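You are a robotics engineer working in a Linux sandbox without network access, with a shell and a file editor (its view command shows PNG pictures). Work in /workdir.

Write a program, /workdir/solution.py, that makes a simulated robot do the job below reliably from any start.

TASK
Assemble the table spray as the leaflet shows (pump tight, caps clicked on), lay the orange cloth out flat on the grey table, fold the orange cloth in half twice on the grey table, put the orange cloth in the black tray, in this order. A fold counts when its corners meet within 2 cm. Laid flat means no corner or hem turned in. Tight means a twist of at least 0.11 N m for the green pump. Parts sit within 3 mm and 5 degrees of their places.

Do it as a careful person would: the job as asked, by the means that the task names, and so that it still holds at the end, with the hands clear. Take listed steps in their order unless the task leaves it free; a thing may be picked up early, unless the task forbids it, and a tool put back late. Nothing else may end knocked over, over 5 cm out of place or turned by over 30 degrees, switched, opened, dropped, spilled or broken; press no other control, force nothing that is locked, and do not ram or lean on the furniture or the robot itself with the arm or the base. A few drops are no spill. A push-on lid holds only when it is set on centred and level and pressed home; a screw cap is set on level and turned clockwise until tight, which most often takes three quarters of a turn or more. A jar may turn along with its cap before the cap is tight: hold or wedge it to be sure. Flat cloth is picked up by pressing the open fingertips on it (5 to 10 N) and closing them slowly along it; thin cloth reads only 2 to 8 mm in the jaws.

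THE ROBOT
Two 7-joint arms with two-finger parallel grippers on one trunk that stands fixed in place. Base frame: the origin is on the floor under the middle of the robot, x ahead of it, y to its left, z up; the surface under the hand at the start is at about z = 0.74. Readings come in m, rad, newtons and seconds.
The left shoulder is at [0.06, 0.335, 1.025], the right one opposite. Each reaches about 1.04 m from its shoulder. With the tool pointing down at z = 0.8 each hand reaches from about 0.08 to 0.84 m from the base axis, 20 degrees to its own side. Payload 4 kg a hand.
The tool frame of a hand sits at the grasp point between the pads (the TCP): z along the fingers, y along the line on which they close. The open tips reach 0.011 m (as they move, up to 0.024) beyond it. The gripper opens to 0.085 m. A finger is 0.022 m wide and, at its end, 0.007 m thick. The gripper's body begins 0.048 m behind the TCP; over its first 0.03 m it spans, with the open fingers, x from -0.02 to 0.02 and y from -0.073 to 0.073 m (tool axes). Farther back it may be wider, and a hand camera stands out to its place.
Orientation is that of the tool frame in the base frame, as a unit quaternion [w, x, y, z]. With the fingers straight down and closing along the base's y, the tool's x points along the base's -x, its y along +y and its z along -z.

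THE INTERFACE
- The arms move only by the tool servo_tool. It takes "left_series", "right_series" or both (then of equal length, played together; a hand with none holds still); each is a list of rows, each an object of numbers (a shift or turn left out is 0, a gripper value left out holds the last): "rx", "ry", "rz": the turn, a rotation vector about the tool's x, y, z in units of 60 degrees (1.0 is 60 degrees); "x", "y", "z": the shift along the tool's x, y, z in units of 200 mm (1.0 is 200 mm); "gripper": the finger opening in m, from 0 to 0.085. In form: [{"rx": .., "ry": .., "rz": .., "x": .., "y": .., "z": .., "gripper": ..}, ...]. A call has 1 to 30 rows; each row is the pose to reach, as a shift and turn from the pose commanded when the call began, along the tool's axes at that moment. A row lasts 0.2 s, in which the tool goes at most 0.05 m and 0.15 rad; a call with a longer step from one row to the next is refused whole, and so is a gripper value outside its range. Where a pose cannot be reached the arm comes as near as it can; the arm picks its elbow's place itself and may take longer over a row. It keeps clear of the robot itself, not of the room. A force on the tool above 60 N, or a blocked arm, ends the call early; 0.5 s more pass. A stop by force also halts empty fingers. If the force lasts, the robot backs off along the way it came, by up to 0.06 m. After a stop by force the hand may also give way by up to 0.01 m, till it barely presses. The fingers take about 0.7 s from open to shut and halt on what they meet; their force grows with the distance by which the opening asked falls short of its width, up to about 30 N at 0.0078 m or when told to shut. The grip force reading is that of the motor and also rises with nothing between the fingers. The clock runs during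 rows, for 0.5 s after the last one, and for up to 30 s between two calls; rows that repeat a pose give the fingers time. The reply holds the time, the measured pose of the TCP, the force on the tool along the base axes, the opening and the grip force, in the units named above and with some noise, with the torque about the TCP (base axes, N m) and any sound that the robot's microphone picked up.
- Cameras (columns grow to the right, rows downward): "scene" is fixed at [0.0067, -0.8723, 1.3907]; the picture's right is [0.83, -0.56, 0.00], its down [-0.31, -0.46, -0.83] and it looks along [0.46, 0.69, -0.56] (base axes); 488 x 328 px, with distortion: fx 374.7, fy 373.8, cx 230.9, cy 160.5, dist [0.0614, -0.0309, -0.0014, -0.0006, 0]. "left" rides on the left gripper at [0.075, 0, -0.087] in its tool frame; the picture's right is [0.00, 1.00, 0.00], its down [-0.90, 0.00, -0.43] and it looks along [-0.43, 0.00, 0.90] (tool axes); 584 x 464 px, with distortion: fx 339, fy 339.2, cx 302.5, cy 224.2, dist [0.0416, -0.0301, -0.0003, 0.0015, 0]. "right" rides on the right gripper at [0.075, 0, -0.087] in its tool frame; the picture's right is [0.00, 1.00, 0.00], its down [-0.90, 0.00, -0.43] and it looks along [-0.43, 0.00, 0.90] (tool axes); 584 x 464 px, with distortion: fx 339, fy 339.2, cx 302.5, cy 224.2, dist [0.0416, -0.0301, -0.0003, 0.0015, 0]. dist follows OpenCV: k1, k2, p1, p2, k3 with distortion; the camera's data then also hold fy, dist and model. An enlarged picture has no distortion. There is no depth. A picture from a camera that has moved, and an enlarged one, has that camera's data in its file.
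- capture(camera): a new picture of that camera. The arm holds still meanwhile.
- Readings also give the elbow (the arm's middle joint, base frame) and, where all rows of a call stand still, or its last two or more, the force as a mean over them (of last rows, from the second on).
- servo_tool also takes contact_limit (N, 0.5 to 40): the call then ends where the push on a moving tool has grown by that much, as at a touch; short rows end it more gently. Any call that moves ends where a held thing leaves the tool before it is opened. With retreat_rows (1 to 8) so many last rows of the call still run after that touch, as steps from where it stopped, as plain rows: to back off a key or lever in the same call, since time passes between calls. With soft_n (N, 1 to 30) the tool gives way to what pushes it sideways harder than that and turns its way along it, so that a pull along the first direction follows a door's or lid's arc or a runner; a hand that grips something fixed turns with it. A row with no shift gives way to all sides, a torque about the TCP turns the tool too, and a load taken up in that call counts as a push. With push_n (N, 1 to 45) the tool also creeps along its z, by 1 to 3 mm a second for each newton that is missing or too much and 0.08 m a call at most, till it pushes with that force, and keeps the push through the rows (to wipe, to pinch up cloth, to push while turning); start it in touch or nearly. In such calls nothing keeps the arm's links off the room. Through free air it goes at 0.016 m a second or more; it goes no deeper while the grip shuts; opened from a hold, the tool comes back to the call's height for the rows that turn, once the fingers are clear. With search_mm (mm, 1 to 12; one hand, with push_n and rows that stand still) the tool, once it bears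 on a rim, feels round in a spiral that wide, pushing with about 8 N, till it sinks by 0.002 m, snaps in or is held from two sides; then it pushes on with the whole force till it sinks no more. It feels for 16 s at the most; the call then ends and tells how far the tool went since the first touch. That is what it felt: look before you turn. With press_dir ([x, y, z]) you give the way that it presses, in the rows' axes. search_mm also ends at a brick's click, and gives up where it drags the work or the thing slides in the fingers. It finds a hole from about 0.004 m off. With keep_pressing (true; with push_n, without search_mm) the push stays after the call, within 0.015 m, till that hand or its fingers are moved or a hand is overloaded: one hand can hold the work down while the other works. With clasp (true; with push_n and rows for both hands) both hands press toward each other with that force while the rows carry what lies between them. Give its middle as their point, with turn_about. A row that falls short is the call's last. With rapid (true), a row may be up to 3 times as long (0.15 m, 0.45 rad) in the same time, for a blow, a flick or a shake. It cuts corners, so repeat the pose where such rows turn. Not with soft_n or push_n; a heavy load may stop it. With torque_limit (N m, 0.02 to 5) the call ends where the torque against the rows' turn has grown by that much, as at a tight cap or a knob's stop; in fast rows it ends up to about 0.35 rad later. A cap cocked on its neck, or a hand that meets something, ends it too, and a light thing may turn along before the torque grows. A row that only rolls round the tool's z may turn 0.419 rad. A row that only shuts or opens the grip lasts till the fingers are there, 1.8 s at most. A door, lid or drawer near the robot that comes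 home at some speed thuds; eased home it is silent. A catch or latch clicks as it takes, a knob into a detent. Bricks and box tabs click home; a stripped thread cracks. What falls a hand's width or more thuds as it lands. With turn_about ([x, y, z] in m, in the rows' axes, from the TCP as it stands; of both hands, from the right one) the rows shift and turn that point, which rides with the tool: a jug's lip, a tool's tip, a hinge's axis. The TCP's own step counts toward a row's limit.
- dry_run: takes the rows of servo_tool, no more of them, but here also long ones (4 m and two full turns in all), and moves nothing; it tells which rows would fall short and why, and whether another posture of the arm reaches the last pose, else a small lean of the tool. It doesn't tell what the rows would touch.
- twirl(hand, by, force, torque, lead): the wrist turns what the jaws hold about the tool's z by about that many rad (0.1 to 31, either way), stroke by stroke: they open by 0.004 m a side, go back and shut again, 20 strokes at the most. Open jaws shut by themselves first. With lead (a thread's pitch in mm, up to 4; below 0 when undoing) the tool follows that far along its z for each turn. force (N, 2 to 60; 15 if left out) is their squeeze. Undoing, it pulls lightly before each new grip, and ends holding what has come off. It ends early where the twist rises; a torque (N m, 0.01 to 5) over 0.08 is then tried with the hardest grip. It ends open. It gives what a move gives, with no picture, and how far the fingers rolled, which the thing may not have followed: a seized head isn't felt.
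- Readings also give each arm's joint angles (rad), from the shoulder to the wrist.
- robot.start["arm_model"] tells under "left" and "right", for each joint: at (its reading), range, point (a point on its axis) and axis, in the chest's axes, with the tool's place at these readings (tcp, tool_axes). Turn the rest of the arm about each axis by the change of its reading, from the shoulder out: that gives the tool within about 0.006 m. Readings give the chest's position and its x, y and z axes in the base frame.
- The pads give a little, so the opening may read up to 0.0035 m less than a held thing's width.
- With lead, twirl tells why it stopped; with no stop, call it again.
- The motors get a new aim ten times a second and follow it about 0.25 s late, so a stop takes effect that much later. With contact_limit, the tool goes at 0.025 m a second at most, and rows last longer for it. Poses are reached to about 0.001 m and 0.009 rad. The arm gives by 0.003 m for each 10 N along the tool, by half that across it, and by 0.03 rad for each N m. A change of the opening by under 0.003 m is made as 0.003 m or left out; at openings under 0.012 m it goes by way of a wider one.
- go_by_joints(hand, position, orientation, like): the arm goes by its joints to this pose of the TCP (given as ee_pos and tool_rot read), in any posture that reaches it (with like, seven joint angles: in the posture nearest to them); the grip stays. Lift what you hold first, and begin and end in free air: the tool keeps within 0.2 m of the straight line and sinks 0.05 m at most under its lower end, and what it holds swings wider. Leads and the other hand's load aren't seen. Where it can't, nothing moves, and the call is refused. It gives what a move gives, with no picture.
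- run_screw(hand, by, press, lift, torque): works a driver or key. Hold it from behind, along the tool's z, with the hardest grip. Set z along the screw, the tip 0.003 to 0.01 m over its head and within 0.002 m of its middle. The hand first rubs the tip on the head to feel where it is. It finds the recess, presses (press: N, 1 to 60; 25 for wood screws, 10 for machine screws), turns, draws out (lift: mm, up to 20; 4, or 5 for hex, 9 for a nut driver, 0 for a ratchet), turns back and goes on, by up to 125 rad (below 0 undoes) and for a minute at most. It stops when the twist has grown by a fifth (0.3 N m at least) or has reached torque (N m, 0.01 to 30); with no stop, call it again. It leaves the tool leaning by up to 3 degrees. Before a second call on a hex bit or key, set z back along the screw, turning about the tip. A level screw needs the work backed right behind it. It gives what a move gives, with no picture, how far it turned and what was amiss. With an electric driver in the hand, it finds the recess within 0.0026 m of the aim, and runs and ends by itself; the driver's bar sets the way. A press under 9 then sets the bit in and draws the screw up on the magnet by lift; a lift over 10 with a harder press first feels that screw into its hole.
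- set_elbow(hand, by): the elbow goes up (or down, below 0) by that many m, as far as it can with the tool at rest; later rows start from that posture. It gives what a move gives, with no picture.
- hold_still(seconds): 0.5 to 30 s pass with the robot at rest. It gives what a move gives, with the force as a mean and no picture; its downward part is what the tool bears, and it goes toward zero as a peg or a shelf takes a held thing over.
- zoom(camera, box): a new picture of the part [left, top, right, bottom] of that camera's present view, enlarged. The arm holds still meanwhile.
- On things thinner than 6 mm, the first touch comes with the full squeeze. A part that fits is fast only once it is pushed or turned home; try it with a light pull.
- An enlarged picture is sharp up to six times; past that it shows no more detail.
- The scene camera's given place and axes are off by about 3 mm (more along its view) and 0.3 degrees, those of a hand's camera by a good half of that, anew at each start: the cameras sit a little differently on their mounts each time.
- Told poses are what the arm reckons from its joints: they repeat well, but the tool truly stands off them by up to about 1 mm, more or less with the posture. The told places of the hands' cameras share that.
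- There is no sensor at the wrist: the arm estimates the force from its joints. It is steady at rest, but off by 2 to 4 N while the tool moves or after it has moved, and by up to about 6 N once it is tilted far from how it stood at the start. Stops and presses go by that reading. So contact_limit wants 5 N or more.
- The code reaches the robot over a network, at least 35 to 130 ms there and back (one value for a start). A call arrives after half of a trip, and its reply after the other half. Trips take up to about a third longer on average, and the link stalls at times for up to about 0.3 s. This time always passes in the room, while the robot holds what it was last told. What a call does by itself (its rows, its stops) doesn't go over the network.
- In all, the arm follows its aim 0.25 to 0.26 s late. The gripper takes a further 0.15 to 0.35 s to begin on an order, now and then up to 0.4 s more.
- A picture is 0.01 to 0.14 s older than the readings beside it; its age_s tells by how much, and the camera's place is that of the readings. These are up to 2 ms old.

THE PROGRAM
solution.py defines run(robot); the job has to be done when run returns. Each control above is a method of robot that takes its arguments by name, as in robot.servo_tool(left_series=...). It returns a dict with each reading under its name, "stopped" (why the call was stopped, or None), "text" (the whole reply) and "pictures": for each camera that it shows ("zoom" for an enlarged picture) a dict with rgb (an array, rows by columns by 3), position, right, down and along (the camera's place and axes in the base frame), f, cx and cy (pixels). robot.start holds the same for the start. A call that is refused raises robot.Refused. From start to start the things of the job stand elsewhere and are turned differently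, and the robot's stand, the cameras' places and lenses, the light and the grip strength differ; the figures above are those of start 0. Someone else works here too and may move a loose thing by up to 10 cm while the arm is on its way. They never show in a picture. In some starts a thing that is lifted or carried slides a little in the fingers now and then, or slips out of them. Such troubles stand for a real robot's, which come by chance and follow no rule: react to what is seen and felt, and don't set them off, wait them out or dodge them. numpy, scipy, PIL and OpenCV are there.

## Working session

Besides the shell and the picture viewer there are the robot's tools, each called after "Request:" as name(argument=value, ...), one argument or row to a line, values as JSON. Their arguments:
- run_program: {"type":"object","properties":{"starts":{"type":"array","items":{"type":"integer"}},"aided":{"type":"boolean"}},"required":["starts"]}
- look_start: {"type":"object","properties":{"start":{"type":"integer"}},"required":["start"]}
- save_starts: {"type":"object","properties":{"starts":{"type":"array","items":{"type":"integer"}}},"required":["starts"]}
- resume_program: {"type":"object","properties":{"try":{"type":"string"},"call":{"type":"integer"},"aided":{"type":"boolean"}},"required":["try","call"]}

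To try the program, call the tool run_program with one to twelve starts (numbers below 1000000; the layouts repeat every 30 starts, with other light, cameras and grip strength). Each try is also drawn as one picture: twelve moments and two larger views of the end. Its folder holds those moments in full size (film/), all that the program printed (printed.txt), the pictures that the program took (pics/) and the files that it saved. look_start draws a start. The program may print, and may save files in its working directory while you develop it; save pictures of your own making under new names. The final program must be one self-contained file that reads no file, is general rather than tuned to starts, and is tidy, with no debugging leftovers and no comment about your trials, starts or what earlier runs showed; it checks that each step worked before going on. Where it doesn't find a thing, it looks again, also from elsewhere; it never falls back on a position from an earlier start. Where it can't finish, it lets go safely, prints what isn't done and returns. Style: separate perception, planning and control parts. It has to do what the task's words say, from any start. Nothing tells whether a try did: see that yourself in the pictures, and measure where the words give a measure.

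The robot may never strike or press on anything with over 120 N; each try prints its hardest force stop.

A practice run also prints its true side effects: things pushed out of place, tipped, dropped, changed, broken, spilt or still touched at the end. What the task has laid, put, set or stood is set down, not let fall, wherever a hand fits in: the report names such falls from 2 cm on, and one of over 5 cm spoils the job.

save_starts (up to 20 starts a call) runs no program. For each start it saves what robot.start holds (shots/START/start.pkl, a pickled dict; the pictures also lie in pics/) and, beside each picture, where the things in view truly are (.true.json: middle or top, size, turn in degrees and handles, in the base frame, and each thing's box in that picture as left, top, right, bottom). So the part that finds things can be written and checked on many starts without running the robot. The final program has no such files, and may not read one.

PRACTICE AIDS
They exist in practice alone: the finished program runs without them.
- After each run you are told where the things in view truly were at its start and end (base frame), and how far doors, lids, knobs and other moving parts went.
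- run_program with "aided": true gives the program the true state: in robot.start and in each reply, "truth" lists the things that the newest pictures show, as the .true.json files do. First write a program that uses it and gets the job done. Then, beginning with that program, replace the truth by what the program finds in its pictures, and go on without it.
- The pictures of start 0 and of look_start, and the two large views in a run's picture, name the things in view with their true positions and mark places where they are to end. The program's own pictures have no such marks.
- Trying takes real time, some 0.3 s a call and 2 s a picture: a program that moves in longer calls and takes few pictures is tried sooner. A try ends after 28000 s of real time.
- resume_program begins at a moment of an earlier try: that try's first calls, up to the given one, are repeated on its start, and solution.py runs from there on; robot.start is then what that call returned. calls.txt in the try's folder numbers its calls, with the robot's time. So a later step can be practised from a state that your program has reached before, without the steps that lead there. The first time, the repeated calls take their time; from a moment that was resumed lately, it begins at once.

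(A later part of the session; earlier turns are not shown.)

```bash
cd /workdir; cat src/32_plan_cloth.py src/34_plan_spray.py
```

```text
# ======================================================================================
# Planning: the cloth
# ======================================================================================

HEM_PINCH, RIDGE_PINCH, TOP_PINCH = 0.04, 0.055, 0.03     # the openings from which the pads close
ANY_CLOTH, ONE_LAYER, ALL_LAYERS = (0.0007, 0.03), (0.0007, 0.0055), (0.0032, 0.03)     # what the shut jaws then read
HOLD_SPAN = 0.272                                 # between two hands that hold the ends of an edge
LAY_STROKE, RIDGE_STROKE = 0.32, 0.184            # how far the hands go while they lay the cloth down
RIDGE_HANG = 0.125                                # the length of the halves below the fingertips that hold a ridge


@dataclass(frozen=True)
class Pinch:
    """Where the pads close on the cloth: square to the line along, which points to the other hand."""
    xy: np.ndarray
    along: np.ndarray

    @property
    def yaws(self):
        return bearing(self.along), bearing(self.along) + 180.0


def fingertips(xy, height, yaw, lean=(0.0, 0.0), opening=0.0):
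    return Pose(np.zeros(3), yaw, np.array(lean, float)).placing([0, 0, tip_reach(opening)], at(xy, height))


def stroke(end, way, length, hanging, yaw, tilt=np.zeros(2), lean=0.0):
    """Poses that lay a hanging cloth down: its hem just touches and is drawn along, and the rest follows it."""
    marks = ((length, hanging + 0.04, lean), (length, hanging + 0.02, lean), (length - 0.045, hanging - 0.016, lean),
             (0.028, 0.022, 0.0), (0.0, 0.012, 0.0))
    return [fingertips(end - way * back, height, yaw, tilt - way * lean) for back, height, lean in marks]


def lay_stroke(mat, y, yaw, tilt, hanging=0.27):
    return stroke(np.array([mat.end, y]), AHEAD, LAY_STROKE, hanging, yaw, tilt, 15.0)


def keeps_wound(side, first, last):
    """Whether the wrist can make the turn from one pose to the other without going round the other way."""
    return abs(wrist_roll(side, last) - wrist_roll(side, first) - (last.yaw - first.yaw)) < 120


def route_fitness(side, route, opening, solids):
    ways_up = [overhead(side, pose, 0.5) for pose in (route[0], route[-1])]
    margin = min([fitness(side, route, opening, solids)] + [clearance(pose, opening, solids) for pose in ways_up])
    return margin - (0.0 if keeps_wound(side, route[0], route[-1]) else 1.0)


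def best_together(choices, opening, solids, enough=AMPLE):
    """Of each hand's possible routes, those that suit the room and each other best, with no more lean than helps."""
    def rate(side, route):
        return min(route_fitness(side, route, opening, solids), enough) - 1e-4 * norm([route[0].lean, route[-1].lean])

    rated = {side: sorted(((rate(side, route), route) for route in routes), key=lambda option: -option[0])[:4]
             for side, routes in choices.items()}
    if len(rated) == 1:
        return best((score, {side: route}) for side, options in rated.items() for score, route in options)
    return best((min(a, b, pair_gap({"left": left, "right": right}, opening)), {"left": left, "right": right})
                for a, left in rated["left"] for b, right in rated["right"])


def plan_mat(edge, solids):
    """The patch that keeps the cloth and both hands farthest from everything."""
    def rate(mat):
        square = np.array([(x, y) for x in np.linspace(-1, 1, 7) for y in np.linspace(-1, 1, 7)]) * CLOTH_SIDE / 2
        room = min(float(solid.distance(on_table(mat.centre + square, 0.005)).min()) for solid in solids)
        on_top = mat.centre[0] - CLOTH_SIDE / 2 - edge
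        hands = min(max(fitness(side, [*lay_stroke(mat, y, yaw, np.zeros(2))[::4],
                                       fingertips([mat.end - 0.23, y], 0.01, yaw, -AHEAD * 6)], HEM_PINCH, solids)
                        for yaw in (90.0, 270.0)) for side, y in hang_places(mat, HOLD_SPAN, "left").items())
        return min(room, on_top, hands + 0.005, 0.02) + 0.1 * (min(room, 0.07) + min(on_top, 0.06) + hands)

    return best((rate(Mat(end, y)), Mat(end, y)) for y in np.arange(-0.3, 0.31, 0.015)
                for end in np.arange(0.0, 0.14, 0.015) + max(edge + 0.275, 0.17 + LAY_STROKE))[1]


def hem_pinch(cloth, index, way):
    """A pinch on the outline a little onward from index, one pad on the table and one well on the cloth."""
    for offset in np.arange(0.013, 0.04, 0.004):
        place = index + way * round(offset / STEP)
        along = unit(cloth.point(place + way * 12) - cloth.point(place - way * 3))
        inward = left_of(along) * way
        if cloth.depth(cloth.point(place) + inward * HEM_PINCH) > 0.006:
            break
    return Pinch(cloth.point(place) + inward * (HEM_PINCH / 2 - 0.003), along)


def hem_run(cloth, corner, way, corners):
    """How far the hem follows the outline from a corner, and whether it ends at the next corner."""
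    bends, count = cloth.bends(0.012), len(cloth.outline)
    for steps in range(8, round(0.33 / STEP)):
        index = (corner + way * steps) % count
        if index in corners:
            return steps * STEP, True
        if not cloth.hem[(index + way * np.arange(4)) % count].any() or bends[index] < -50:
            return steps * STEP, False
    return 0.24, False


def clutter(cloth, pinch):
    """From 0 to 1: how much of other layers' hems shows round a pinch."""
    return min(1.0, np.count_nonzero(np.linalg.norm(cloth.seams - pinch.xy, axis=1) < 0.03) / 40)


def ways_to_hold(cloth):
    """(worth, two pinches, the length of cloth between them), best first: a whole edge, then a corner and as much
    of its edge as shows, then any two places on the outline."""
    corners, holds = cloth.true_corners(), []
    for corner in corners:
        for way in (1, -1):
            run, closed = hem_run(cloth, corner, way, corners)
            for length in np.arange(run, 0.125, -0.025):
                pair = hem_pinch(cloth, corner, way), hem_pinch(cloth, corner + way * round(length / STEP), -way)
                whole_edge = closed and length == run and run > 0.2
                tuck = 0.0 if closed else max(0.0, length + 0.05 - run)     # where a hem ends, it may be turned under
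                worth = (0.3 + min(length, 0.29) + 0.3 * whole_edge - 1.2 * tuck
                         - 0.2 * sum(clutter(cloth, pinch) for pinch in pair))
                holds.append((worth, pair, HOLD_SPAN if whole_edge else min(length - 0.026, HOLD_SPAN)))
    places = sorted({*corners, *range(0, len(cloth.outline), 20)})
    for first in places:
        for second in places:
            apart = norm(cloth.point(first) - cloth.point(second))
            if 0.13 < apart < 0.26 and 0 < (second - first) % len(cloth.outline) < len(cloth.outline) / 2:
                pair = hem_pinch(cloth, first, 1), hem_pinch(cloth, second, -1)
                hems = cloth.hem[cloth.stretch(first, 0, 0.03)].mean() + cloth.hem[cloth.stretch(second, -0.03, 0)].mean()
                holds.append((0.1 * hems + 0.12 * (first in corners or second in corners) + 0.1 * apart, pair, apart))
    return sorted(holds, key=lambda hold: -hold[0])


def hang_places(mat, span, corner_side):
    """The y of each hand; the one with the corner stays at the mat's side, so that the rest falls onto the mat."""
    middle = mat.y + (HOLD_SPAN - span) / 2 * (1 if corner_side == "left" else -1)
    return {"left": middle + span / 2, "right": middle - span / 2}


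@dataclass(frozen=True)
class Lay:
    """Both hands' pinches, their attitudes while the cloth hangs, and the hand that has the corner."""
    pinches: dict
    hangs: dict
    span: float
    corner_side: str


def plan_lay(cloth, mat, solids, chance, stale, failed):
    """The best hold that the hands can take. Places where a pinch has failed are spurned; after stale lays that
    brought nothing, so is the edge that was just held, and chance has a say."""
    def spurned(pair):
        return (stale > 0 and min(pinch.xy[0] for pinch in pair) > mat.end - 0.06
                or sum(any(norm(pinch.xy - xy) < 0.025 for xy in failed) for pinch in pair) == 2)

    holds = [(worth + 0.08 * stale * chance.random() - 0.5 * spurned(pair), pair, span)
             for worth, pair, span in ways_to_hold(cloth)]
    plans = []
    for worth, pair, span in sorted(holds, key=lambda hold: -hold[0])[:24]:
        if plans and worth < best(plans)[0]:
            break
        for hands in (SIDES, SIDES[::-1]):
            places, choices = hang_places(mat, span, hands[0]), {}
            for side, pinch, other in zip(hands, pair, pair[::-1]):
                inward = -LEFTWARD if side == "left" else LEFTWARD
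                turn = nearest_turn(bearing(inward) - bearing(pinch.along), 0.0)
                choices[side] = [[fingertips(pinch.xy, 0.0, yaw, unit(other.xy - pinch.xy) * tilt, HEM_PINCH),
                                  *lay_stroke(mat, places[side], yaw + turn, inward * (12.0 if span < 0.2 else 0.0))[::4]]
                                 for yaw in pinch.yaws for tilt in (0.0, 15.0, -15.0)]
            score, routes = best_together(choices, HEM_PINCH, solids)
            swing = abs(nearest_turn(bearing(routes["left"][0].p - routes["right"][0].p), 90.0) - 90.0)
            if score > -0.004 and swing < 125:
                plans.append((worth + score - AMPLE - swing * 3e-4,
                              Lay({side: routes[side][0] for side in SIDES}, {side: routes[side][-1] for side in SIDES},
                                  span, hands[0])))
    return best(plans)[1]


def swing_round(held, goals):
    """Routes that raise the cloth and turn the line between the hands, without shortening it much on the way."""
    routes = {side: [] for side in SIDES}
    lines = [poses["left"].p[:2] - poses["right"].p[:2] for poses in (held, goals)]
    angles = nearest_turn(bearing(lines[0]), bearing(lines[1])), bearing(lines[1])
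    for share, risen in ((0.0, 0.22), (0.33, 0.58), (0.66, 0.85), (1.0, 1.0)):
        between = {side: held[side].toward(replace(goals[side], yaw=nearest_turn(
            goals[side].yaw, held[side].yaw + angles[1] - angles[0])), share) for side in SIDES}
        middle = (between["left"].p[:2] + between["right"].p[:2]) / 2
        arm = heading(angles[0] + share * (angles[1] - angles[0])) * norm(lines[1]) / 2
        for side, sign in zip(SIDES, (1, -1)):
            z = held[side].p[2] + risen * (goals[side].p[2] - held[side].p[2])
            routes[side].append(replace(between[side], p=np.r_[middle + sign * arm, z]))
    return routes


def spots_near_corners(cloth, chance):
    """Places a little inside the outline, mostly at corners first: a cloth that hangs from one falls open."""
    corners = chance.permutation(cloth.true_corners()) if chance.random() < 0.8 else []
    rim = [cloth.point(int(index)) for index in (*corners, *chance.permutation(len(cloth.outline))[:20])]
    return [xy + unit(cloth.centre - xy) * 0.042 for xy in rim]


def plan_draw_out(cloth, spots, mat, solids, hanging):
    """The route of one hand that takes the top layer at the first spot that it reaches, and draws it along the mat:
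    down the middle if it can, else nearer to its own side."""
    def choices(side, xy, aside):
        y = mat.y + math.copysign(aside, SHOULDER[side][1])
        return {side: [[fingertips(xy, 0.0, yaw, opening=HEM_PINCH), fingertips(xy, hanging - 0.02, yaw),
                        *lay_stroke(mat, y, yaw, np.zeros(2), hanging)] for yaw in np.arange(0.0, 360.0, 45.0)]}

    for xy in (xy for xy in spots if cloth.depth(xy) > 0.015):
        for aside in (0.0, 0.09):
            margin, routes = best(best_together(choices(side, xy, aside), HEM_PINCH, solids) for side in SIDES)
            if margin > 0:
                return routes
    raise Trouble("the cloth is out of reach")


@dataclass(frozen=True)
class Scoop:
    """How the cloth is taken by an edge: the inner pad presses it down and stays, the outer one comes to it."""
    opening: float
    outside: float                                # how far beyond the edge the outer pad comes down
    lean: float                                   # of the fingers, so that both pads bear
    flap: float = 0.0                             # how far the edge comes to lie beyond the pads, once turned over
    press: float = 8.0
    arc: float = 0.36

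    @property
    def bite(self):
        return self.opening - self.outside - 0.004

    def start(self, edge, outward, yaw):
        return fingertips(edge - outward * (self.opening / 2 - self.outside), 0.0, yaw, -outward * self.lean, self.opening)


END_SCOOP = Scoop(opening=0.044, outside=0.004, lean=6.5, flap=0.036)
SPINE_SCOOP = Scoop(opening=0.04, outside=0.006, lean=6.0)


def rectangle(middle, depth, width):
    return middle + np.array([(1, 1), (-1, 1), (-1, -1), (1, -1)]) * (depth / 2, width / 2)


def plan_first_fold(corners, mat, tray, solids):
    """(margin, routes): both hands pinch up a ridge across the middle, lift the cloth by it and lay it down where
    there is room for all that follows."""
    ends = [side_toward(corners, way)[0] for way in (LEFTWARD, -LEFTWARD)]
    across = unit(ends[0] - ends[1])

    def route(sign, way, spot, twist):
        offset = sign * (norm(ends[0] - ends[1]) / 2 - 0.016)
        first, yaw = np.mean(ends, axis=0) + across * offset - way * 0.0035, bearing(across) + twist
        return [fingertips(first, 0.0, yaw, opening=RIDGE_PINCH), fingertips(first, 0.03, yaw),
                fingertips(first, RIDGE_HANG + 0.04, yaw),
                *stroke(spot + way * 0.055 + LEFTWARD * offset, way, RIDGE_STROKE, RIDGE_HANG, nearest_turn(90.0 + twist, yaw))]

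    def rate(way, shift):
        spot, half = mat.centre + AHEAD * shift, CLOTH_SIDE / 2
        margin, routes = best_together({side: [route(sign, way, spot, twist) for twist in (0.0, 180.0)]
                                        for side, sign in zip(SIDES, (1, -1))}, RIDGE_PINCH, solids)
        second = plan_second_fold(rectangle(spot, half, CLOTH_SIDE), solids, END_SCOOP)[0]
        stowing = plan_stow(rectangle(spot + LEFTWARD * half / 2, half, half), -LEFTWARD, tray, solids, SPINE_SCOOP)[0]
        worth = min(margin, second, stowing, 0.004) + 0.05 * min(margin, second, stowing, 0.02) - 0.01 * abs(shift)
        return worth, (margin, routes)

    return best(rate(way, shift) for way in (AHEAD, -AHEAD) for shift in (0.0, 0.04, -0.04))[1]


def plan_second_fold(corners, solids, scoop):
    """(margin, (outward, routes)): one hand takes the middle of the strip's right end, which faces outward, and
    turns it over in an arch onto the left end."""
    (edge, outward, _), (goal, onward, _) = side_toward(corners, -LEFTWARD), side_toward(corners, LEFTWARD)
    first, last = edge - outward * scoop.bite, goal - onward * scoop.flap
    turn = nearest_turn(bearing(-onward) - bearing(outward), 0.0)

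    def route(yaw, lean):
        poses = [scoop.start(edge, outward, yaw)]
        for phase in np.linspace(0.0, math.pi, 11)[1:]:
            share = (1 - math.cos(phase)) / 4 + phase / (2 * math.pi)
            height = scoop.arc * norm(last - first) * math.sin(phase) + 0.014 * share
            poses.append(fingertips(first + (last - first) * share, height, yaw + turn * share,
                                    -outward * (scoop.lean + (lean - scoop.lean) * share)))
        return poses

    routes = [route(bearing(outward) + twist, lean) for twist in (90.0, -90.0) for lean in (0.0, 6.0, 12.0)]
    margin, chosen = best(best_together({side: routes}, scoop.opening, solids, 0.02) for side in SIDES[::-1])
    return margin, (outward, chosen)


def plan_tug(stack, floor, solids, aside):
    """(margin, routes): one hand pinches up the top layer near its corner, and shifts it over the others. The pad
    that opens toward the corner does the last of the way."""
    along = stack.ways[0]
    spot = stack.top_corner + ((0.035, 0.03) + aside) @ stack.ways
    goal = spot + stack.slip + 0.004 * along

    def route(yaw):
        return [fingertips(spot, floor + 0.003, yaw, opening=TOP_PINCH), fingertips(spot, floor + 0.018, yaw),
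                fingertips(goal, floor + 0.018, yaw), fingertips(goal, floor + 0.014, yaw)]

    for turns in ((90.0, -90.0), (0.0, 180.0)):
        routes = [route(bearing(along) + turn) for turn in turns]
        margin, chosen = best(best_together({side: routes}, TOP_PINCH, solids, 0.01) for side in SIDES[::-1])
        if margin > -0.002:
            break
    return margin, chosen


def plan_stow(corners, spine_way, tray, solids, scoop):
    """(margin, (way, route)) for the right hand, which takes the folded cloth by its spine and draws it over the tray's
    rim, the rest trailing behind, until it lies in the middle."""
    spine, outward, depth = side_toward(corners, spine_way)

    def rate(way, twist):
        held, end = spine - outward * scoop.bite, tray.xy + way * (depth / 2 - scoop.bite + 0.004)
        yaw = bearing(outward) + twist
        route = [scoop.start(spine, outward, yaw), fingertips(held, 0.03, yaw), fingertips(held + outward * 0.01, 0.07, yaw)]
        route += [fingertips(end - way * back, height, nearest_turn(bearing(way) + twist, yaw))
                  for back, height in ((0.16, 0.07), (0.1, 0.07), (0.05, 0.07), (0.012, 0.02), (0.0, 0.012))]
        opened = route[-1].shifted(np.r_[way * scoop.opening / 2, -0.008])
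        margin = min(route_fitness("right", route, 0.0, solids), fitness("right", [route[0], opened], scoop.opening, solids))
        worth = min(margin, 0.004) + 0.002 * way @ unit(tray.xy - spine) - 1e-5 * abs(wrist_roll("right", route[0]))
        return worth, (margin, (way, route))

    ways = [heading(tray.angle + turn) for turn in (0, 90, 180, 270)]
    return best(rate(way, twist) for way in sorted(ways, key=lambda way: -way @ outward)[:2] for twist in (90.0, -90.0))[1]

# ======================================================================================
# Planning: the spray. The right hand holds the bottle from the side, the left one brings the parts.
# ======================================================================================

SIGHT_RANGE = 0.25                                # from the camera down to a mark that is measured
HOLD_HEIGHT, HOLD_BEYOND = 0.056, 0.012           # the holding hand's TCP over the table; the bottle's axis ahead of it
YAWS = np.arange(0.0, 360.0, 15.0)


def sight_pose(xy, height, yaw):
    return Pose(np.zeros(3), yaw).placing(CAMERA_AT, at(xy, height + SIGHT_RANGE))


def grip_pose(part, xy, underside, yaw, tilt=0.0):
    """The left hand's pose with the upright part in it; a tilt turns the hand about the line on which it closes."""
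    pads = at(xy, underside + part.grip - 0.02 + 0.011 * abs(math.sin(math.radians(tilt))))
    return Pose(np.zeros(3), yaw, heading(yaw) * tilt).placing([0, 0, 0.02], pads)


def open_for(part):
    return 2 * part.radius + 0.02


def beside(other, poses, opening):
    """The left hand's margin to the right one, which stands still at other."""
    if other is None:
        return AMPLE
    return min([AMPLE] + [arm_gap({"left": pose, "right": other}, opening) for pose in poses])


def plan_attitude(route, opening, solids, other=None, tilts=(0.0,)):
    """(margin, yaw, tilt) for the left hand, where route gives its poses for a yaw and a tilt."""
    def rate(yaw, tilt):
        poses = route(yaw, tilt)
        margin = min(fitness("left", poses, opening, solids), beside(other, poses, opening))
        worth = min(margin, 0.02) - 2e-5 * abs(wrist_roll("left", poses[0])) - 0.0012 * abs(tilt)
        return worth, (margin, float(yaw), tilt)

    return best(rate(yaw, tilt) for tilt in tilts for yaw in YAWS)[1]


def plan_pick(part, room, other):
    """(margin, yaw, tilt) for measuring a part, taking it and carrying it to the bottle."""
    xy = room.places[part]
    margin, yaw, tilt = plan_attitude(
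        lambda yaw, tilt: [grip_pose(part, xy, part.stands, yaw, tilt), sight_pose(xy, part.stands + part.mark_height, yaw)],
        open_for(part), room.solids([part]), other, (0.0,) if part is PUMP else (0.0, 12.0, -12.0))
    carried = [overhead("left", Pose(at(place, 0.1), yaw)).raised(0.025 - part.grip)
               for place in np.linspace(xy, room.places[BOTTLE], 5)[:-1]]
    return min(margin, beside(other, carried, 2 * part.radius)), yaw, tilt


def plan_fitting(part, room, other, tilt):
    """The yaw for measuring the bottle with the part in hand, and for setting the part on it."""
    def route(yaw, tilt):
        sight = sight_pose(room.places[BOTTLE], BOTTLE.height, yaw)
        return [grip_pose(part, room.places[BOTTLE], part.seat, yaw, tilt), sight, sight.raised(0.025 - part.grip)]

    return plan_attitude(route, 2 * part.radius + 0.012, room.solids([BOTTLE]), other, (tilt,))[1]


def plan_hold(xy, room, failed=()):
    """(margin, pose) for the right hand on a bottle at xy, its camera up and its arm far from the loose parts.
    Holds like those that have failed are spurned."""
    def rate(azimuth, dip):
        way = heading(azimuth)
        pose = Pose(at(xy - way * HOLD_BEYOND, HOLD_HEIGHT), azimuth + 180.0, way * (90.0 - dip))
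        askew = abs(azimuth - bearing(pose.wrist - SHOULDER["right"]) - 8.0)
        margin = min(fitness("right", [pose.raised(rise) for rise in (0.0, 0.06, 0.19)], 0.085, solids),
                     0.3 * (pose.wrist[0] - 0.1),  # nearer to the trunk, the wrist is in the other arm's way
                     (askew - 30.0) * 0.001)      # a level hand in line with its arm winds the wrist to its stops
        if margin > 0:
            margin = min(margin, max(beside(pose, [grip_pose(RING, xy, RING.seat, azimuth + turn)], 0.04)
                                     for turn in (90.0, 180.0, 270.0)))
        arm = np.linspace(pose.p, pose.wrist, 8)[2:, :2]
        apart = min([0.14] + [np.linalg.norm(arm - place, axis=1).min() for place in room.loose()])
        spurned = sum(norm(pose.wrist - other.wrist) < 0.1 for other in failed)
        return min(margin, 0.008) + 0.04 * apart - 1e-4 * dip + 2e-5 * askew - 0.009 * spurned, (margin, pose)

    solids = room.obstacles([BOTTLE])
    return best(rate(azimuth, dip) for azimuth in np.arange(0.0, 161.0, 8.0) for dip in (10.0, 16.0))[1]


def ways_across(room, solids, step=0.0125):
    """For each roomy spot that the bottle can reach over free table, the points on the way there."""
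    start = room.places[BOTTLE]
    first = tuple(np.maximum((start - (room.edge + 0.06, -0.1)) // step, 0).astype(int))
    spots = grid(start - np.array(first) * step, np.maximum(start + step, (0.76, room.left_end - 0.06)), step)
    gaps = np.min([solid.distance(on_table(spots.reshape(-1, 2), 0.005)) for solid in solids], axis=0).reshape(spots.shape[:2])
    free = set(zip(*np.nonzero(gaps >= min(BOTTLE.radius + 0.008, gaps[first]))))
    ways, queue = {}, [(0.0, first, ())]
    while queue:
        length, cell, way = heapq.heappop(queue)
        if cell in free and cell not in ways:
            ways[cell] = (*way, cell)
            for dx, dy in itertools.product((-1, 0, 1), repeat=2):
                effort = math.hypot(dx, dy) * (1.0 if gaps[cell] > 0.04 else 2.0)
                heapq.heappush(queue, (length + effort, (cell[0] + dx, cell[1] + dy), ways[cell]))
    return [np.array([spots[cell] for cell in way]) for (x, y), way in ways.items() if gaps[x, y] > 0.055 and x % 2 == y % 2 == 0]


def plan_shift(room, worth, count=12):
    """(way, yaw) for carrying the bottle just above the table, to the spots of most worth first."""
    solids, underside = room.obstacles([BOTTLE]), room.bottle_height - BOTTLE.height
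    for way in sorted(ways_across(room, solids), key=lambda way: 0.001 * len(way) - worth(way[-1]))[:count]:
        margin, yaw, _ = plan_attitude(
            lambda yaw, _: [grip_pose(BOTTLE, xy, underside, yaw) for xy in (*way[::6], way[-1])], 0.06, solids)
        if margin > 0.003:
            yield way, yaw


def plan_station(room, failed):
    """The way for the bottle to take so that the hands have room round it; None if they have that where it stands."""
    def roomy(xy):
        return min([0.1] + [norm(xy - place) for place in room.loose()])

    def worth(xy):
        return roomy(xy) - sum(0.02 for pose in failed if norm(pose.p[:2] - xy) < 0.08)

    start = room.places[BOTTLE]
    if plan_hold(start, room)[0] > 0.006 and worth(start) > 0.061:
        return None
    return next(((way, yaw) for way, yaw in plan_shift(room, worth, 80) if plan_hold(way[-1], room)[0] > 0.008), None)
```

```bash
cd /workdir; cat src/40_control.py src/41_survey.py src/50_job.py
```

```text
# ======================================================================================
# Control
# ======================================================================================

MAX_ROWS = 30
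FAST, GENTLE, SLOW = 0.045, 0.025, 0.008          # metres a row
TURN_STEP = 7.5                                   # degrees a row
EASY_POSTURE = [-0.5, 0.35, 0.0, 1.55, 0.0, 1.3, 0.3]   # of a parked arm: every joint far from its stops


class Arms:
    """Both arms, their grippers and the cameras."""

    def __init__(self, robot):
        self.robot = robot
        self.state = dict(robot.start)
        self.sounds = []
        self.busy = set()                         # hands that hold something down and must stay
        self.squints = dict.fromkeys(SIDES, (0.0, 0.0))   # of each camera: how far off its told axis it looks (rad)

    def call(self, control, **arguments):
        reply = getattr(self.robot, control)(**arguments)
        self.state.update(reply)
        self.sounds.append(str(reply.get("heard", "")))
        return reply

    # ---- readings

    def pose(self, side):
        """The measured pose, its yaw counted so that it tells how far the wrist is wound up."""
        pose = Pose.from_reading(self.state[side + "_ee_pos"], self.state[side + "_tool_rot"])
        roll = math.degrees(self.state[side + "_joint angles"][6]) * (1 if side == "right" else -1)
        return replace(pose, yaw=nearest_turn(pose.yaw, neutral_yaw(side, pose) + roll))

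    def opening(self, side):
        return self.state[side + "_opening"]

    def force(self, side):
        return np.array(self.state[side + "_wrist_force"])

    # ---- motion

    def play(self, tracks, grips=None, **options):
        """Runs through a list of poses for each hand, one a row; grips holds an opening or one for each row."""
        count = len(next(iter(tracks.values())))
        grips = {side: np.broadcast_to(grip, count) for side, grip in (grips or {}).items()}
        for first in range(0, count, MAX_ROWS):
            series = {}
            for side, track in tracks.items():
                rows = self._rows(self.pose(side), track[first:first + MAX_ROWS])
                for row, grip in zip(rows, grips[side][first:] if side in grips else ()):
                    row["gripper"] = float(grip)
                series[side + "_series"] = rows
            reply = self.call("servo_tool", **series, **options)
            if reply["stopped"] or any("out of reach" in key for key in reply):
                break
        return reply

    @staticmethod
    def _rows(origin, poses):
        """Rows from origin through the poses; a step that is too long is cut down to what a row allows."""
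        back, rows = origin.axes.T, []
        shift, turn = np.zeros(3), Rotation.identity()
        for pose in poses:
            step = back @ (pose.p - origin.p) - shift
            twist = (turn.inv() * Rotation.from_matrix(back @ pose.axes)).as_rotvec()
            shift = shift + step * min(1.0, 0.049 / max(norm(step), 1e-9))
            turn = turn * Rotation.from_rotvec(twist * min(1.0, 0.147 / max(norm(twist), 1e-9)))
            values = [*(shift / 0.2), *(turn.as_rotvec(degrees=True) / 60.0)]
            rows.append(dict(zip(("x", "y", "z", "rx", "ry", "rz"), map(float, values))))
        return rows

    def tracks(self, routes, speed, wound=False):
        """Poses, one a row, that take each hand through its waypoints, the hands in step."""
        last = {side: self.pose(side) for side in routes}
        tracks = {side: [] for side in routes}
        for waypoints in zip(*routes.values()):
            goals = dict(zip(routes, waypoints))
            if not wound:
                goals = {side: replace(goal, yaw=neutral_yaw(side, goal) + wrist_roll(side, goal))
                         for side, goal in goals.items()}
            rows = max(max(norm(goal.p - last[side].p) / speed,
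                           math.hypot(goal.yaw - last[side].yaw, norm(goal.lean - last[side].lean)) / TURN_STEP)
                       for side, goal in goals.items())
            rows = math.ceil(rows) if rows > 0.1 or not any(tracks.values()) else 0
            for side, goal in goals.items():
                tracks[side] += [last[side].toward(goal, (k + 1) / rows) for k in range(rows)]
            last = goals
        return tracks

    def move_all(self, routes, speed=FAST, grips=None, rest=0, **options):
        tracks = self.tracks(routes, speed)
        return self.play({side: track + track[-1:] * rest for side, track in tracks.items()}, grips, **options)

    def move(self, side, *waypoints, speed=FAST, grip=None, rest=0, **options):
        return self.move_all({side: waypoints}, speed, None if grip is None else {side: grip}, rest, **options)

    def miss(self, side, goal):
        return norm(self.pose(side).p - goal.p)

    def reached(self, side, goal):
        return self.miss(side, goal) < 0.008 and norm(self.pose(side).axes - goal.axes) < 0.1

    def settle(self, side, goal, within=0.0004):
        """Corrects the last fraction of a millimetre."""
        for _ in range(3):
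            if self.miss(side, goal) < within:
                break
            self.move(side, goal, speed=SLOW, rest=1)

    def stand(self, sides, grips, **options):
        """Rows without motion, one for each opening in grips."""
        return self.call("servo_tool", **{side + "_series": [{"gripper": float(grip)} for grip in grips]
                                          for side in sides}, **options)

    def grip(self, side, opening):
        self.stand([side], [opening])
        return self.opening(side)

    # ---- travel

    def raise_elbow(self, side):
        if self.state[side + "_elbow"][2] < elbow_place(side, self.pose(side))[2] - 0.004:
            self.call("set_elbow", hand=side, by=0.3)

    def wound_up(self, side):
        joints = self.state[side + "_joint angles"]
        return max(map(abs, joints[:5:2])) > 2.0 or joints[5] < -0.1

    def unwind(self, side):
        """Parks the hand and brings its arm back to an easy posture."""
        rest = parked(side)
        self.travel({side: rest})
        x, y, z, w = map(float, Rotation.from_matrix(rest.axes).as_quat())
        try:
            self.call("go_by_joints", hand=side, position=rest.p.tolist(), orientation=[w, x, y, z], like=EASY_POSTURE)
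        except self.robot.Refused as refusal:
            print(f"The {side} arm keeps its posture: {refusal}")

    def travel(self, goals, grip=None):
        """Moves by way of a height that clears what stands on the table. Two hands that go down together
        keep their elbows up, out of each other's way."""
        routes = {side: [overhead(side, self.pose(side), 0.5), overhead(side, self.pose(side)),
                         overhead(side, goal), overhead(side, goal, 0.5), goal] for side, goal in goals.items()}
        grips = None if grip is None else dict.fromkeys(goals, grip)
        if len(goals) == 2 and min(goal.p[2] for goal in goals.values()) < TRAVEL_Z - 0.1:
            self.move_all({side: route[:3] for side, route in routes.items()}, grips=grips)
            for side in SIDES:
                self.raise_elbow(side)
            routes = {side: route[2:] for side, route in routes.items()}
        self.move_all(routes, grips=grips)

    def go(self, goals, grip=None):
        """Parks idle hands and takes the others to their goals; tells whether they got there."""
        free = [side for side in SIDES if side not in self.busy]
        for side in filter(self.wound_up, free):
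            self.unwind(side)
        for side in free:
            if side not in goals and self.miss(side, parked(side)) > 0.02:
                self.travel({side: parked(side)})
        for last in (False, True):
            self.travel(goals, grip)
            short = [side for side, goal in goals.items() if not self.reached(side, goal)]
            if last or not short:
                return not short
            for side in short:
                self.unwind(side)

    def withdraw(self):
        """Sets down what the hands may still hold, opens them and parks them."""
        try:
            for side in SIDES:
                if 0.0007 < self.opening(side) < 0.045 and self.state[side + "_finger_force"] > 10:
                    self.move(side, self.pose(side).at_z(TABLE_Z + 0.04), speed=SLOW, contact_limit=6)
                    self.grip(side, self.opening(side) + 0.03)
            self.travel({side: parked(side) for side in SIDES})
        except self.robot.Refused as refusal:
            print(f"The hands stay where they are: {refusal}")

    # ---- pictures

    def _view(self, side, picture, grey=None):
        x, y = np.multiply(self.squints[side], picture["f"])
        return View({**picture, "cx": picture["cx"] + x, "cy": picture["cy"] + y}, grey)

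    def capture(self, side):
        return self._view(side, self.call("capture", camera=side)["pictures"][side])

    def zoom(self, side, view, points, margin):
        """An enlarged picture of the part of the present view that holds the points."""
        return self._view(side, self.call("zoom", camera=side, box=view.box_round(points, margin))["pictures"]["zoom"], view.grey)


VIEW_SHIFTS = ((0.0, 0.0), (-0.06, 0.05), (0.04, 0.1))


def mirrored(pose):
    """The left hand's pose, and its like for the right hand."""
    return {"left": [pose], "right": [replace(pose, p=pose.p * [1, -1, 1])]}


def look_ahead(arms):
    """Finds the leaflet in pairs of pictures taken a little apart."""
    for x, z, lean in ((0.42, 1.08, 30.0), (0.46, 1.12, 20.0), (0.36, 1.05, 40.0)):
        views = []
        for y in (0.12, 0.24):
            arms.move_all(mirrored(Pose(np.array([x, y, z]), 0.0, AHEAD * lean)))
            views.append([arms.capture(side) for side in SIDES])
        leaflet = find_leaflet(np.vstack([stereo_points(*pair) for pair in zip(*views)]))
        if leaflet is not None:
            return leaflet
    raise Trouble("the leaflet is nowhere to be seen")


def look_down(arms, sides, shift=(0.0, 0.0)):
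    """Pictures of each hand's half of the table."""
    views = {side: [] for side in sides}
    for spot in ((0.60, 0.36), (0.40, 0.38), (0.42, 0.15), (0.61, 0.15)):
        routes = mirrored(Pose(np.zeros(3), 180.0, AHEAD * 20).placing(CAMERA_AT, at(np.add(spot, shift), 0.44)))
        arms.go({side: routes[side][0] for side in sides})
        for side in sides:
            views[side].append(arms.capture(side))
    return views


def note_part(room, views, part, mark=None, height=None, ruled_out=()):
    """Notes where the part, or the mark on top of it, shows most clearly, if that is clear enough."""
    solids = [room.leaflet] + [Post(xy, 0.02, 0.0) for xy in ruled_out]
    clearness, xy = find_part(views, mark or part, (room.edge, -0.12), (0.8, 0.62), solids, height)
    if clearness > CLEAR_MARK:
        room.note(part, xy)


def survey(arms):
    leaflet = look_ahead(arms)
    for shift in VIEW_SHIFTS:
        views = look_down(arms, SIDES, shift)
        every = views["left"] + views["right"]
        room = Room(find_edge(every, AHEAD, 0.1, 0.5), -(find_edge(every, -LEFTWARD, -0.75, -0.4) or -0.65), leaflet)
        clearness, room.tray = best(find_tray(view) for view in views["right"])
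        room.cloth = best((cloth.whole + cloth.area, cloth) for cloth in map(find_cloth, every) if cloth is not None)[1]
        if room.edge and room.cloth and clearness > CLEAR_TRAY:
            for part in PARTS:
                note_part(room, views["left"], part)
            if BOTTLE in room.places and PUMP in room.places:
                return room
    raise Trouble("not all of the job's things are to be seen")


def run(robot):
    arms = Arms(robot)
    undone = ["assembling the spray", "laying the cloth flat, folding it twice and putting it in the tray"]
    try:
        room = survey(arms)
        room.mat = plan_mat(room.edge, room.fixtures())
        assembly = Assembly(arms, room)
        assembly.run()
        undone.pop(0)
        assembly.set_aside(room.mat)
        room.mat = plan_mat(room.edge, room.solids())
        ClothWork(arms, room).run()
        print("The spray is assembled, and the cloth lies in the tray, folded twice.")
    except (Trouble, robot.Refused) as trouble:
        print(f"Stopped: {trouble}. Not done: {'; '.join(undone)}.")
    arms.withdraw()
```

```bash
cd /workdir; cat src/42_cloth_work.py
```

```text
NEAT, HOPELESS = 0.011, 0.017                     # spreads of the corners that need no tug, and that no tug mends
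SPREADS = (0.0145,) * 4 + (0.015, 0.015, 0.016, 0.017, 0.018, 0.02)     # of the corners, that will do in each round


class ClothWork:
    """Lays the cloth flat, folds it twice and puts it in the tray."""

    def __init__(self, arms, room):
        self.arms, self.room, self.mat = arms, room, room.mat
        self.place = room.cloth.centre            # where to look for the cloth
        self.spine = -LEFTWARD                    # the way that the second fold's crease faces
        self.covered = np.zeros(2)                # how far short of its corner the stack's covered layers end
        self.chance = np.random.default_rng(0)

    @property
    def solids(self):
        return [replace(solid, hollow=True) if solid is self.room.tray else solid for solid in self.room.solids()]

    @property
    def corners(self):
        return self.room.cloth.quadrangle()[0]

    @property
    def stack(self):
        return as_stack(self.room.cloth, self.spine, self.covered)

    # ---- looking

    def sight(self, side, pose, level):
        """(view, cloth) from that pose; enlarged if all of the cloth is in it."""
        self.arms.go({side: pose}, 0.085)
        view = self.arms.capture(side)
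        cloth = find_cloth(view, level)
        if cloth is not None and cloth.whole:
            close_view = self.arms.zoom(side, view, on_table(cloth.outline), 14)
            close = find_cloth(close_view, level)
            if close is not None and close.whole:
                return close_view, close
        return view, cloth

    def look(self, height=0.5, level=0.004):
        """Notes the whole cloth, as seen from straight above."""
        for spot in [self.place] + [self.place + 0.15 * heading(angle) for angle in (0, 90, 180, 270)]:
            for _ in range(3):
                cloth = self.sight(*plan_view(spot, height, self.solids), level)[1]
                if cloth is None or cloth.whole and norm(cloth.centre - spot) < 0.05:
                    break
                spot, height = cloth.centre, height if cloth.whole else 0.55
            if cloth is not None:
                self.place, self.room.cloth = cloth.centre, cloth
                return cloth
        raise Trouble("the cloth is nowhere to be seen")

    def true_up_cameras(self):
        """A fold doubles the error of its aim, so the cameras have to be truer than they are told."""
        self.look()
        for side in SIDES:
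            sightings = [self.sight(side, pose, 0.004) for pose in plan_twin_views(side, self.place, self.solids)]
            self.arms.squints[side] = find_squint([pair for pair in sightings if pair[1] is not None and pair[1].whole])

    def look_closely(self, floor):
        return self.look(0.32, floor + 0.01)

    def look_at_tray(self):
        for spot in [self.room.tray.xy + shift for shift in ((0.0, 0.0), (0.05, -0.08), (0.05, 0.08))]:
            self.arms.go({"right": plan_view(spot, 0.44, self.solids, ["right"])[1]}, 0.085)
            clearness, tray = find_tray(self.arms.capture("right"))
            if clearness > CLEAR_TRAY:
                self.room.tray = tray
                return
        raise Trouble("the tray is nowhere to be seen")

    # ---- taking hold and letting go

    def slide_jaws(self, sides, openings, outward, press):
        """Changes the opening with the pads pressed down. The pad that is farther from outward stays in its place;
        with no outward, both move. Tells whether that ran to its end."""
        arms, tracks = self.arms, {}
        for side in sides:
            pose, first = arms.pose(side), max(arms.opening(side), 0.008)
            tracks[side] = [pose.shifted(np.r_[outward, 0.0] * (max(opening, 0.008) - first) / 2) for opening in openings]
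        return not arms.play(tracks, dict.fromkeys(sides, openings), push_n=press)["stopped"]

    def pinch(self, poses, opening, press, jaws=ANY_CLOTH, outward=(0.0, 0.0)):
        """Presses the open pads on the cloth and closes them along it; tells whether the jaws then read as they should.
        If not, the hands are empty again."""
        arms = self.arms
        if not arms.go({side: pose.raised(0.05) for side, pose in poses.items()}, opening):
            return False
        arms.move_all({side: [pose.raised(0.01)] for side, pose in poses.items()}, speed=0.012, contact_limit=15)
        if all(arms.reached(side, pose.raised(0.01)) for side, pose in poses.items()):
            arms.stand(poses, [opening] * 7, push_n=max(press, 6.0))
            if not self.slide_jaws(poses, [*np.arange(opening, 0.012, -0.004)[1:], 0.0, 0.0, 0.0, 0.0], outward, press):
                arms.stand(poses, [0.0] * 4, push_n=press)
            if all(jaws[0] < arms.opening(side) < jaws[1] for side in poses):
                return True
            self.slide_jaws(poses, np.linspace(0.013, opening, 8), outward, 4.0)
        self.let_go(poses, opening)
        return False

    def scoop_up(self, routes, outward, scoop):
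        return self.pinch({side: route[0] for side, route in routes.items()}, scoop.opening, scoop.press, ALL_LAYERS, outward)

    def let_go(self, sides, opening):
        arms = self.arms
        arms.stand(sides, [opening])
        backed = {side: arms.pose(side).shifted(-0.035 * arms.pose(side).axes[:, 2]) for side in sides}
        arms.move_all({side: [pose, pose.raised(0.06)] for side, pose in backed.items()}, speed=0.015)

    def smooth_out(self, sides, opening, outward):
        """Undoes a pinch: presses it down, slides the pads apart and leaves."""
        self.arms.stand(sides, [0.0] * 5, push_n=3.5)
        self.slide_jaws(sides, [*np.arange(0.013, opening, 0.004), opening, opening], outward, 3.5)
        self.let_go(sides, opening)

    def draw_down(self, routes, speed, opening=0.055):
        """Runs routes that end in a stroke, with a rest for the cloth to hang still, and lets go."""
        self.arms.move_all({side: route[:-4] for side, route in routes.items()}, speed=0.016, rest=2)
        self.arms.move_all({side: route[-4:] for side, route in routes.items()}, speed=speed)
        self.place = np.mean([(route[-1].p + 0.5 * route[-4].p)[:2] / 1.5 for route in routes.values()], axis=0)
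        self.let_go(routes, opening)

    # ---- laying it flat

    def stretch(self, hang, span, most):
        """Moves the hands apart until the cloth between them is taut; gives their distance then."""
        arms = self.arms
        for _ in range(3):
            arms.move_all(hang(most), speed=0.004, contact_limit=5)
            line = arms.pose("left").p - arms.pose("right").p
            span = min(most, span + norm(line) - norm(hang(span)["left"][0].p - hang(span)["right"][0].p))
            if (arms.force("right") - arms.force("left")) @ unit(line) > 3.0 or span > most - 0.004:
                break
        return span - 0.004

    def lay(self, plan):
        """Lifts the cloth by two places, lets it hang and draws it down onto the mat; tells whether it got hold."""
        arms, mat = self.arms, self.mat
        if not self.pinch(plan.pinches, HEM_PINCH, 7.0):
            return False
        held = {side: arms.pose(side) for side in SIDES}
        slack = max(min(norm(held["left"].p[:2] - held["right"].p[:2]), plan.span) - 0.015, 0.11)

        def hang(span):
            return {side: [fingertips([mat.end - LAY_STROKE + 0.08, y + sign * (span - plan.span) / 2], 0.34,
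                                      plan.hangs[side].yaw, plan.hangs[side].lean)]
                    for sign, (side, y) in zip((1, -1), hang_places(mat, plan.span, plan.corner_side).items())}

        arms.move_all(swing_round(held, {side: poses[0] for side, poses in hang(slack).items()}), speed=0.03)
        span = self.stretch(hang, slack, min(plan.span + 0.06, 0.29))
        hanging = 0.27 + 0.35 * max(0.0, HOLD_SPAN - span)
        self.draw_down({side: lay_stroke(mat, y, plan.hangs[side].yaw, plan.hangs[side].lean, hanging)
                        for side, y in hang_places(mat, span, plan.corner_side).items()}, 0.016)
        return True

    def draw_out(self, spots, mat, hanging, opening=HEM_PINCH, jaws=ANY_CLOTH):
        routes = plan_draw_out(self.room.cloth, spots, mat, self.solids, hanging)
        held = self.pinch({side: route[0] for side, route in routes.items()}, opening, 5.0, jaws)
        if held:
            self.draw_down({side: route[1:] for side, route in routes.items()}, 0.02)
        return held

    def shake_out(self):
        """Lets the cloth hang from one layer, so that the others part from it."""
        for grasp in [(TOP_PINCH, ONE_LAYER)] * 2 + [(HEM_PINCH, ANY_CLOTH)] * 2:
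            if self.draw_out(spots_near_corners(self.room.cloth, self.chance), self.mat, 0.32, *grasp):
                return
            self.look()

    def move_aside(self):
        """Lifts the cloth by its middle and puts it down beside the tray."""
        tray = self.room.tray
        rim = tray.xy[1] + TRAY_HALF * np.abs(heading(tray.angle)).sum()
        for _ in range(3):
            spots = self.look().outline.mean(axis=0) + self.chance.uniform(-0.002, 0.002, (20, 2)) * np.arange(20)[:, None]
            if self.draw_out(spots, Mat(self.mat.end - 0.02, rim + 0.07), 0.26):
                break
        self.look()

    def flatten(self):
        """Lays the cloth out again and again until it is flat; when that brings nothing, shakes it out."""
        stale, largest, failed = 0, 0.0, []
        for _ in range(30):
            cloth = self.look()
            if lies_flat(cloth):
                return
            stale, largest = 0 if cloth.area > largest + 0.004 else stale + 1, max(largest, cloth.area)
            plan = plan_lay(cloth, self.mat, self.solids, self.chance, stale, failed) if stale < 3 else None
            if plan is None:
                self.shake_out()
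                stale, largest, failed = 0, 0.0, []
            else:
                failed = [] if self.lay(plan) else failed + [pose.p[:2] for pose in plan.pinches.values()]
        raise Trouble("the cloth does not come to lie flat")

    # ---- folding it and putting it away

    def fold_once(self):
        margin, routes = plan_first_fold(self.corners, self.mat, self.room.tray, self.solids)
        if margin > -0.004 and self.pinch({side: route[0] for side, route in routes.items()}, RIDGE_PINCH, 10.0):
            self.draw_down({side: route[1:] for side, route in routes.items()}, 0.011, 0.03)
        return self.look(0.44, 0.005)

    def fold_again(self):
        strip = self.room.cloth
        margin, (outward, routes) = plan_second_fold(self.corners, self.solids, END_SCOOP)
        if margin < -0.007 or not self.scoop_up(routes, outward, END_SCOOP):
            return self.look(0.44, 0.005)
        self.arms.move_all({side: route[1:] for side, route in routes.items()}, speed=0.012, rest=1)
        self.let_go(routes, 0.07)
        self.place, self.spine = self.place - outward * CLOTH_SIDE / 4, outward
        self.look_closely(0.0)
        if self.stack is not None:
            self.covered = covered_ends(strip, self.stack)
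        return self.neaten(0.0)

    def neaten(self, floor):
        """Tugs at the top layer till its corner lies amid the others: it has the longest way round the fold."""
        for attempt in range(4):
            stack = self.stack
            if stack is None or stack.spread < NEAT or norm(stack.covered) > HOPELESS or not 0.006 < norm(stack.slip) < 0.04:
                break
            margin, routes = plan_tug(stack, floor, self.solids, self.chance.uniform(-0.002, 0.003, 2) * attempt)
            if margin < -0.004:
                break
            if self.pinch({side: route[0] for side, route in routes.items()}, TOP_PINCH, 4.0, ONE_LAYER):
                self.arms.move_all({side: route[1:] for side, route in routes.items()}, speed=0.005)
                self.smooth_out(routes, TOP_PINCH, -stack.ways[0])
            self.look_closely(floor)
        return self.room.cloth

    def stow(self):
        arms, scoop = self.arms, SPINE_SCOOP
        self.look_at_tray()
        margin, (way, route) = plan_stow(self.corners, self.spine, self.room.tray, self.solids, scoop)
        if margin > -0.004 and self.scoop_up({"right": route}, side_toward(self.corners, self.spine)[1], scoop):
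            arms.move("right", *route[1:4], speed=0.016)
            arms.move("right", *route[4:], speed=SLOW)
            self.smooth_out(["right"], scoop.opening, way)
            self.look_at_tray()
            self.place, self.spine, self.covered = self.room.tray.xy, way, np.zeros(2)
            self.look_closely(TRAY_FLOOR)
            return self.neaten(TRAY_FLOOR)
        self.look_closely(0.0)
        return self.neaten(0.0)

    def fold_and_stow(self, spread):
        """Goes from flat to put away; a step that leaves the cloth as it was is done again. Tells whether all went well."""
        def quartered(cloth):
            stack = as_stack(cloth, self.spine, self.covered)
            return stack is not None and stack.smooth and stack.spread < spread

        def stowed(cloth):
            return quartered(cloth) and lies_in(cloth, self.room.tray)

        for step, ready, done in ((self.fold_once, lies_flat, lies_halved), (self.fold_again, lies_halved, quartered),
                                  (self.stow, quartered, stowed)):
            for _ in range(3):
                if done(step()) or not ready(self.room.cloth):
                    break
            if not done(self.room.cloth):
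                return False
        return True

    def run(self):
        self.true_up_cameras()
        for spread in SPREADS:
            self.flatten()
            if self.fold_and_stow(spread):
                return
            if spread < SPREADS[-1]:
                self.shake_out()
        raise Trouble("the corners of the folds do not meet")
```

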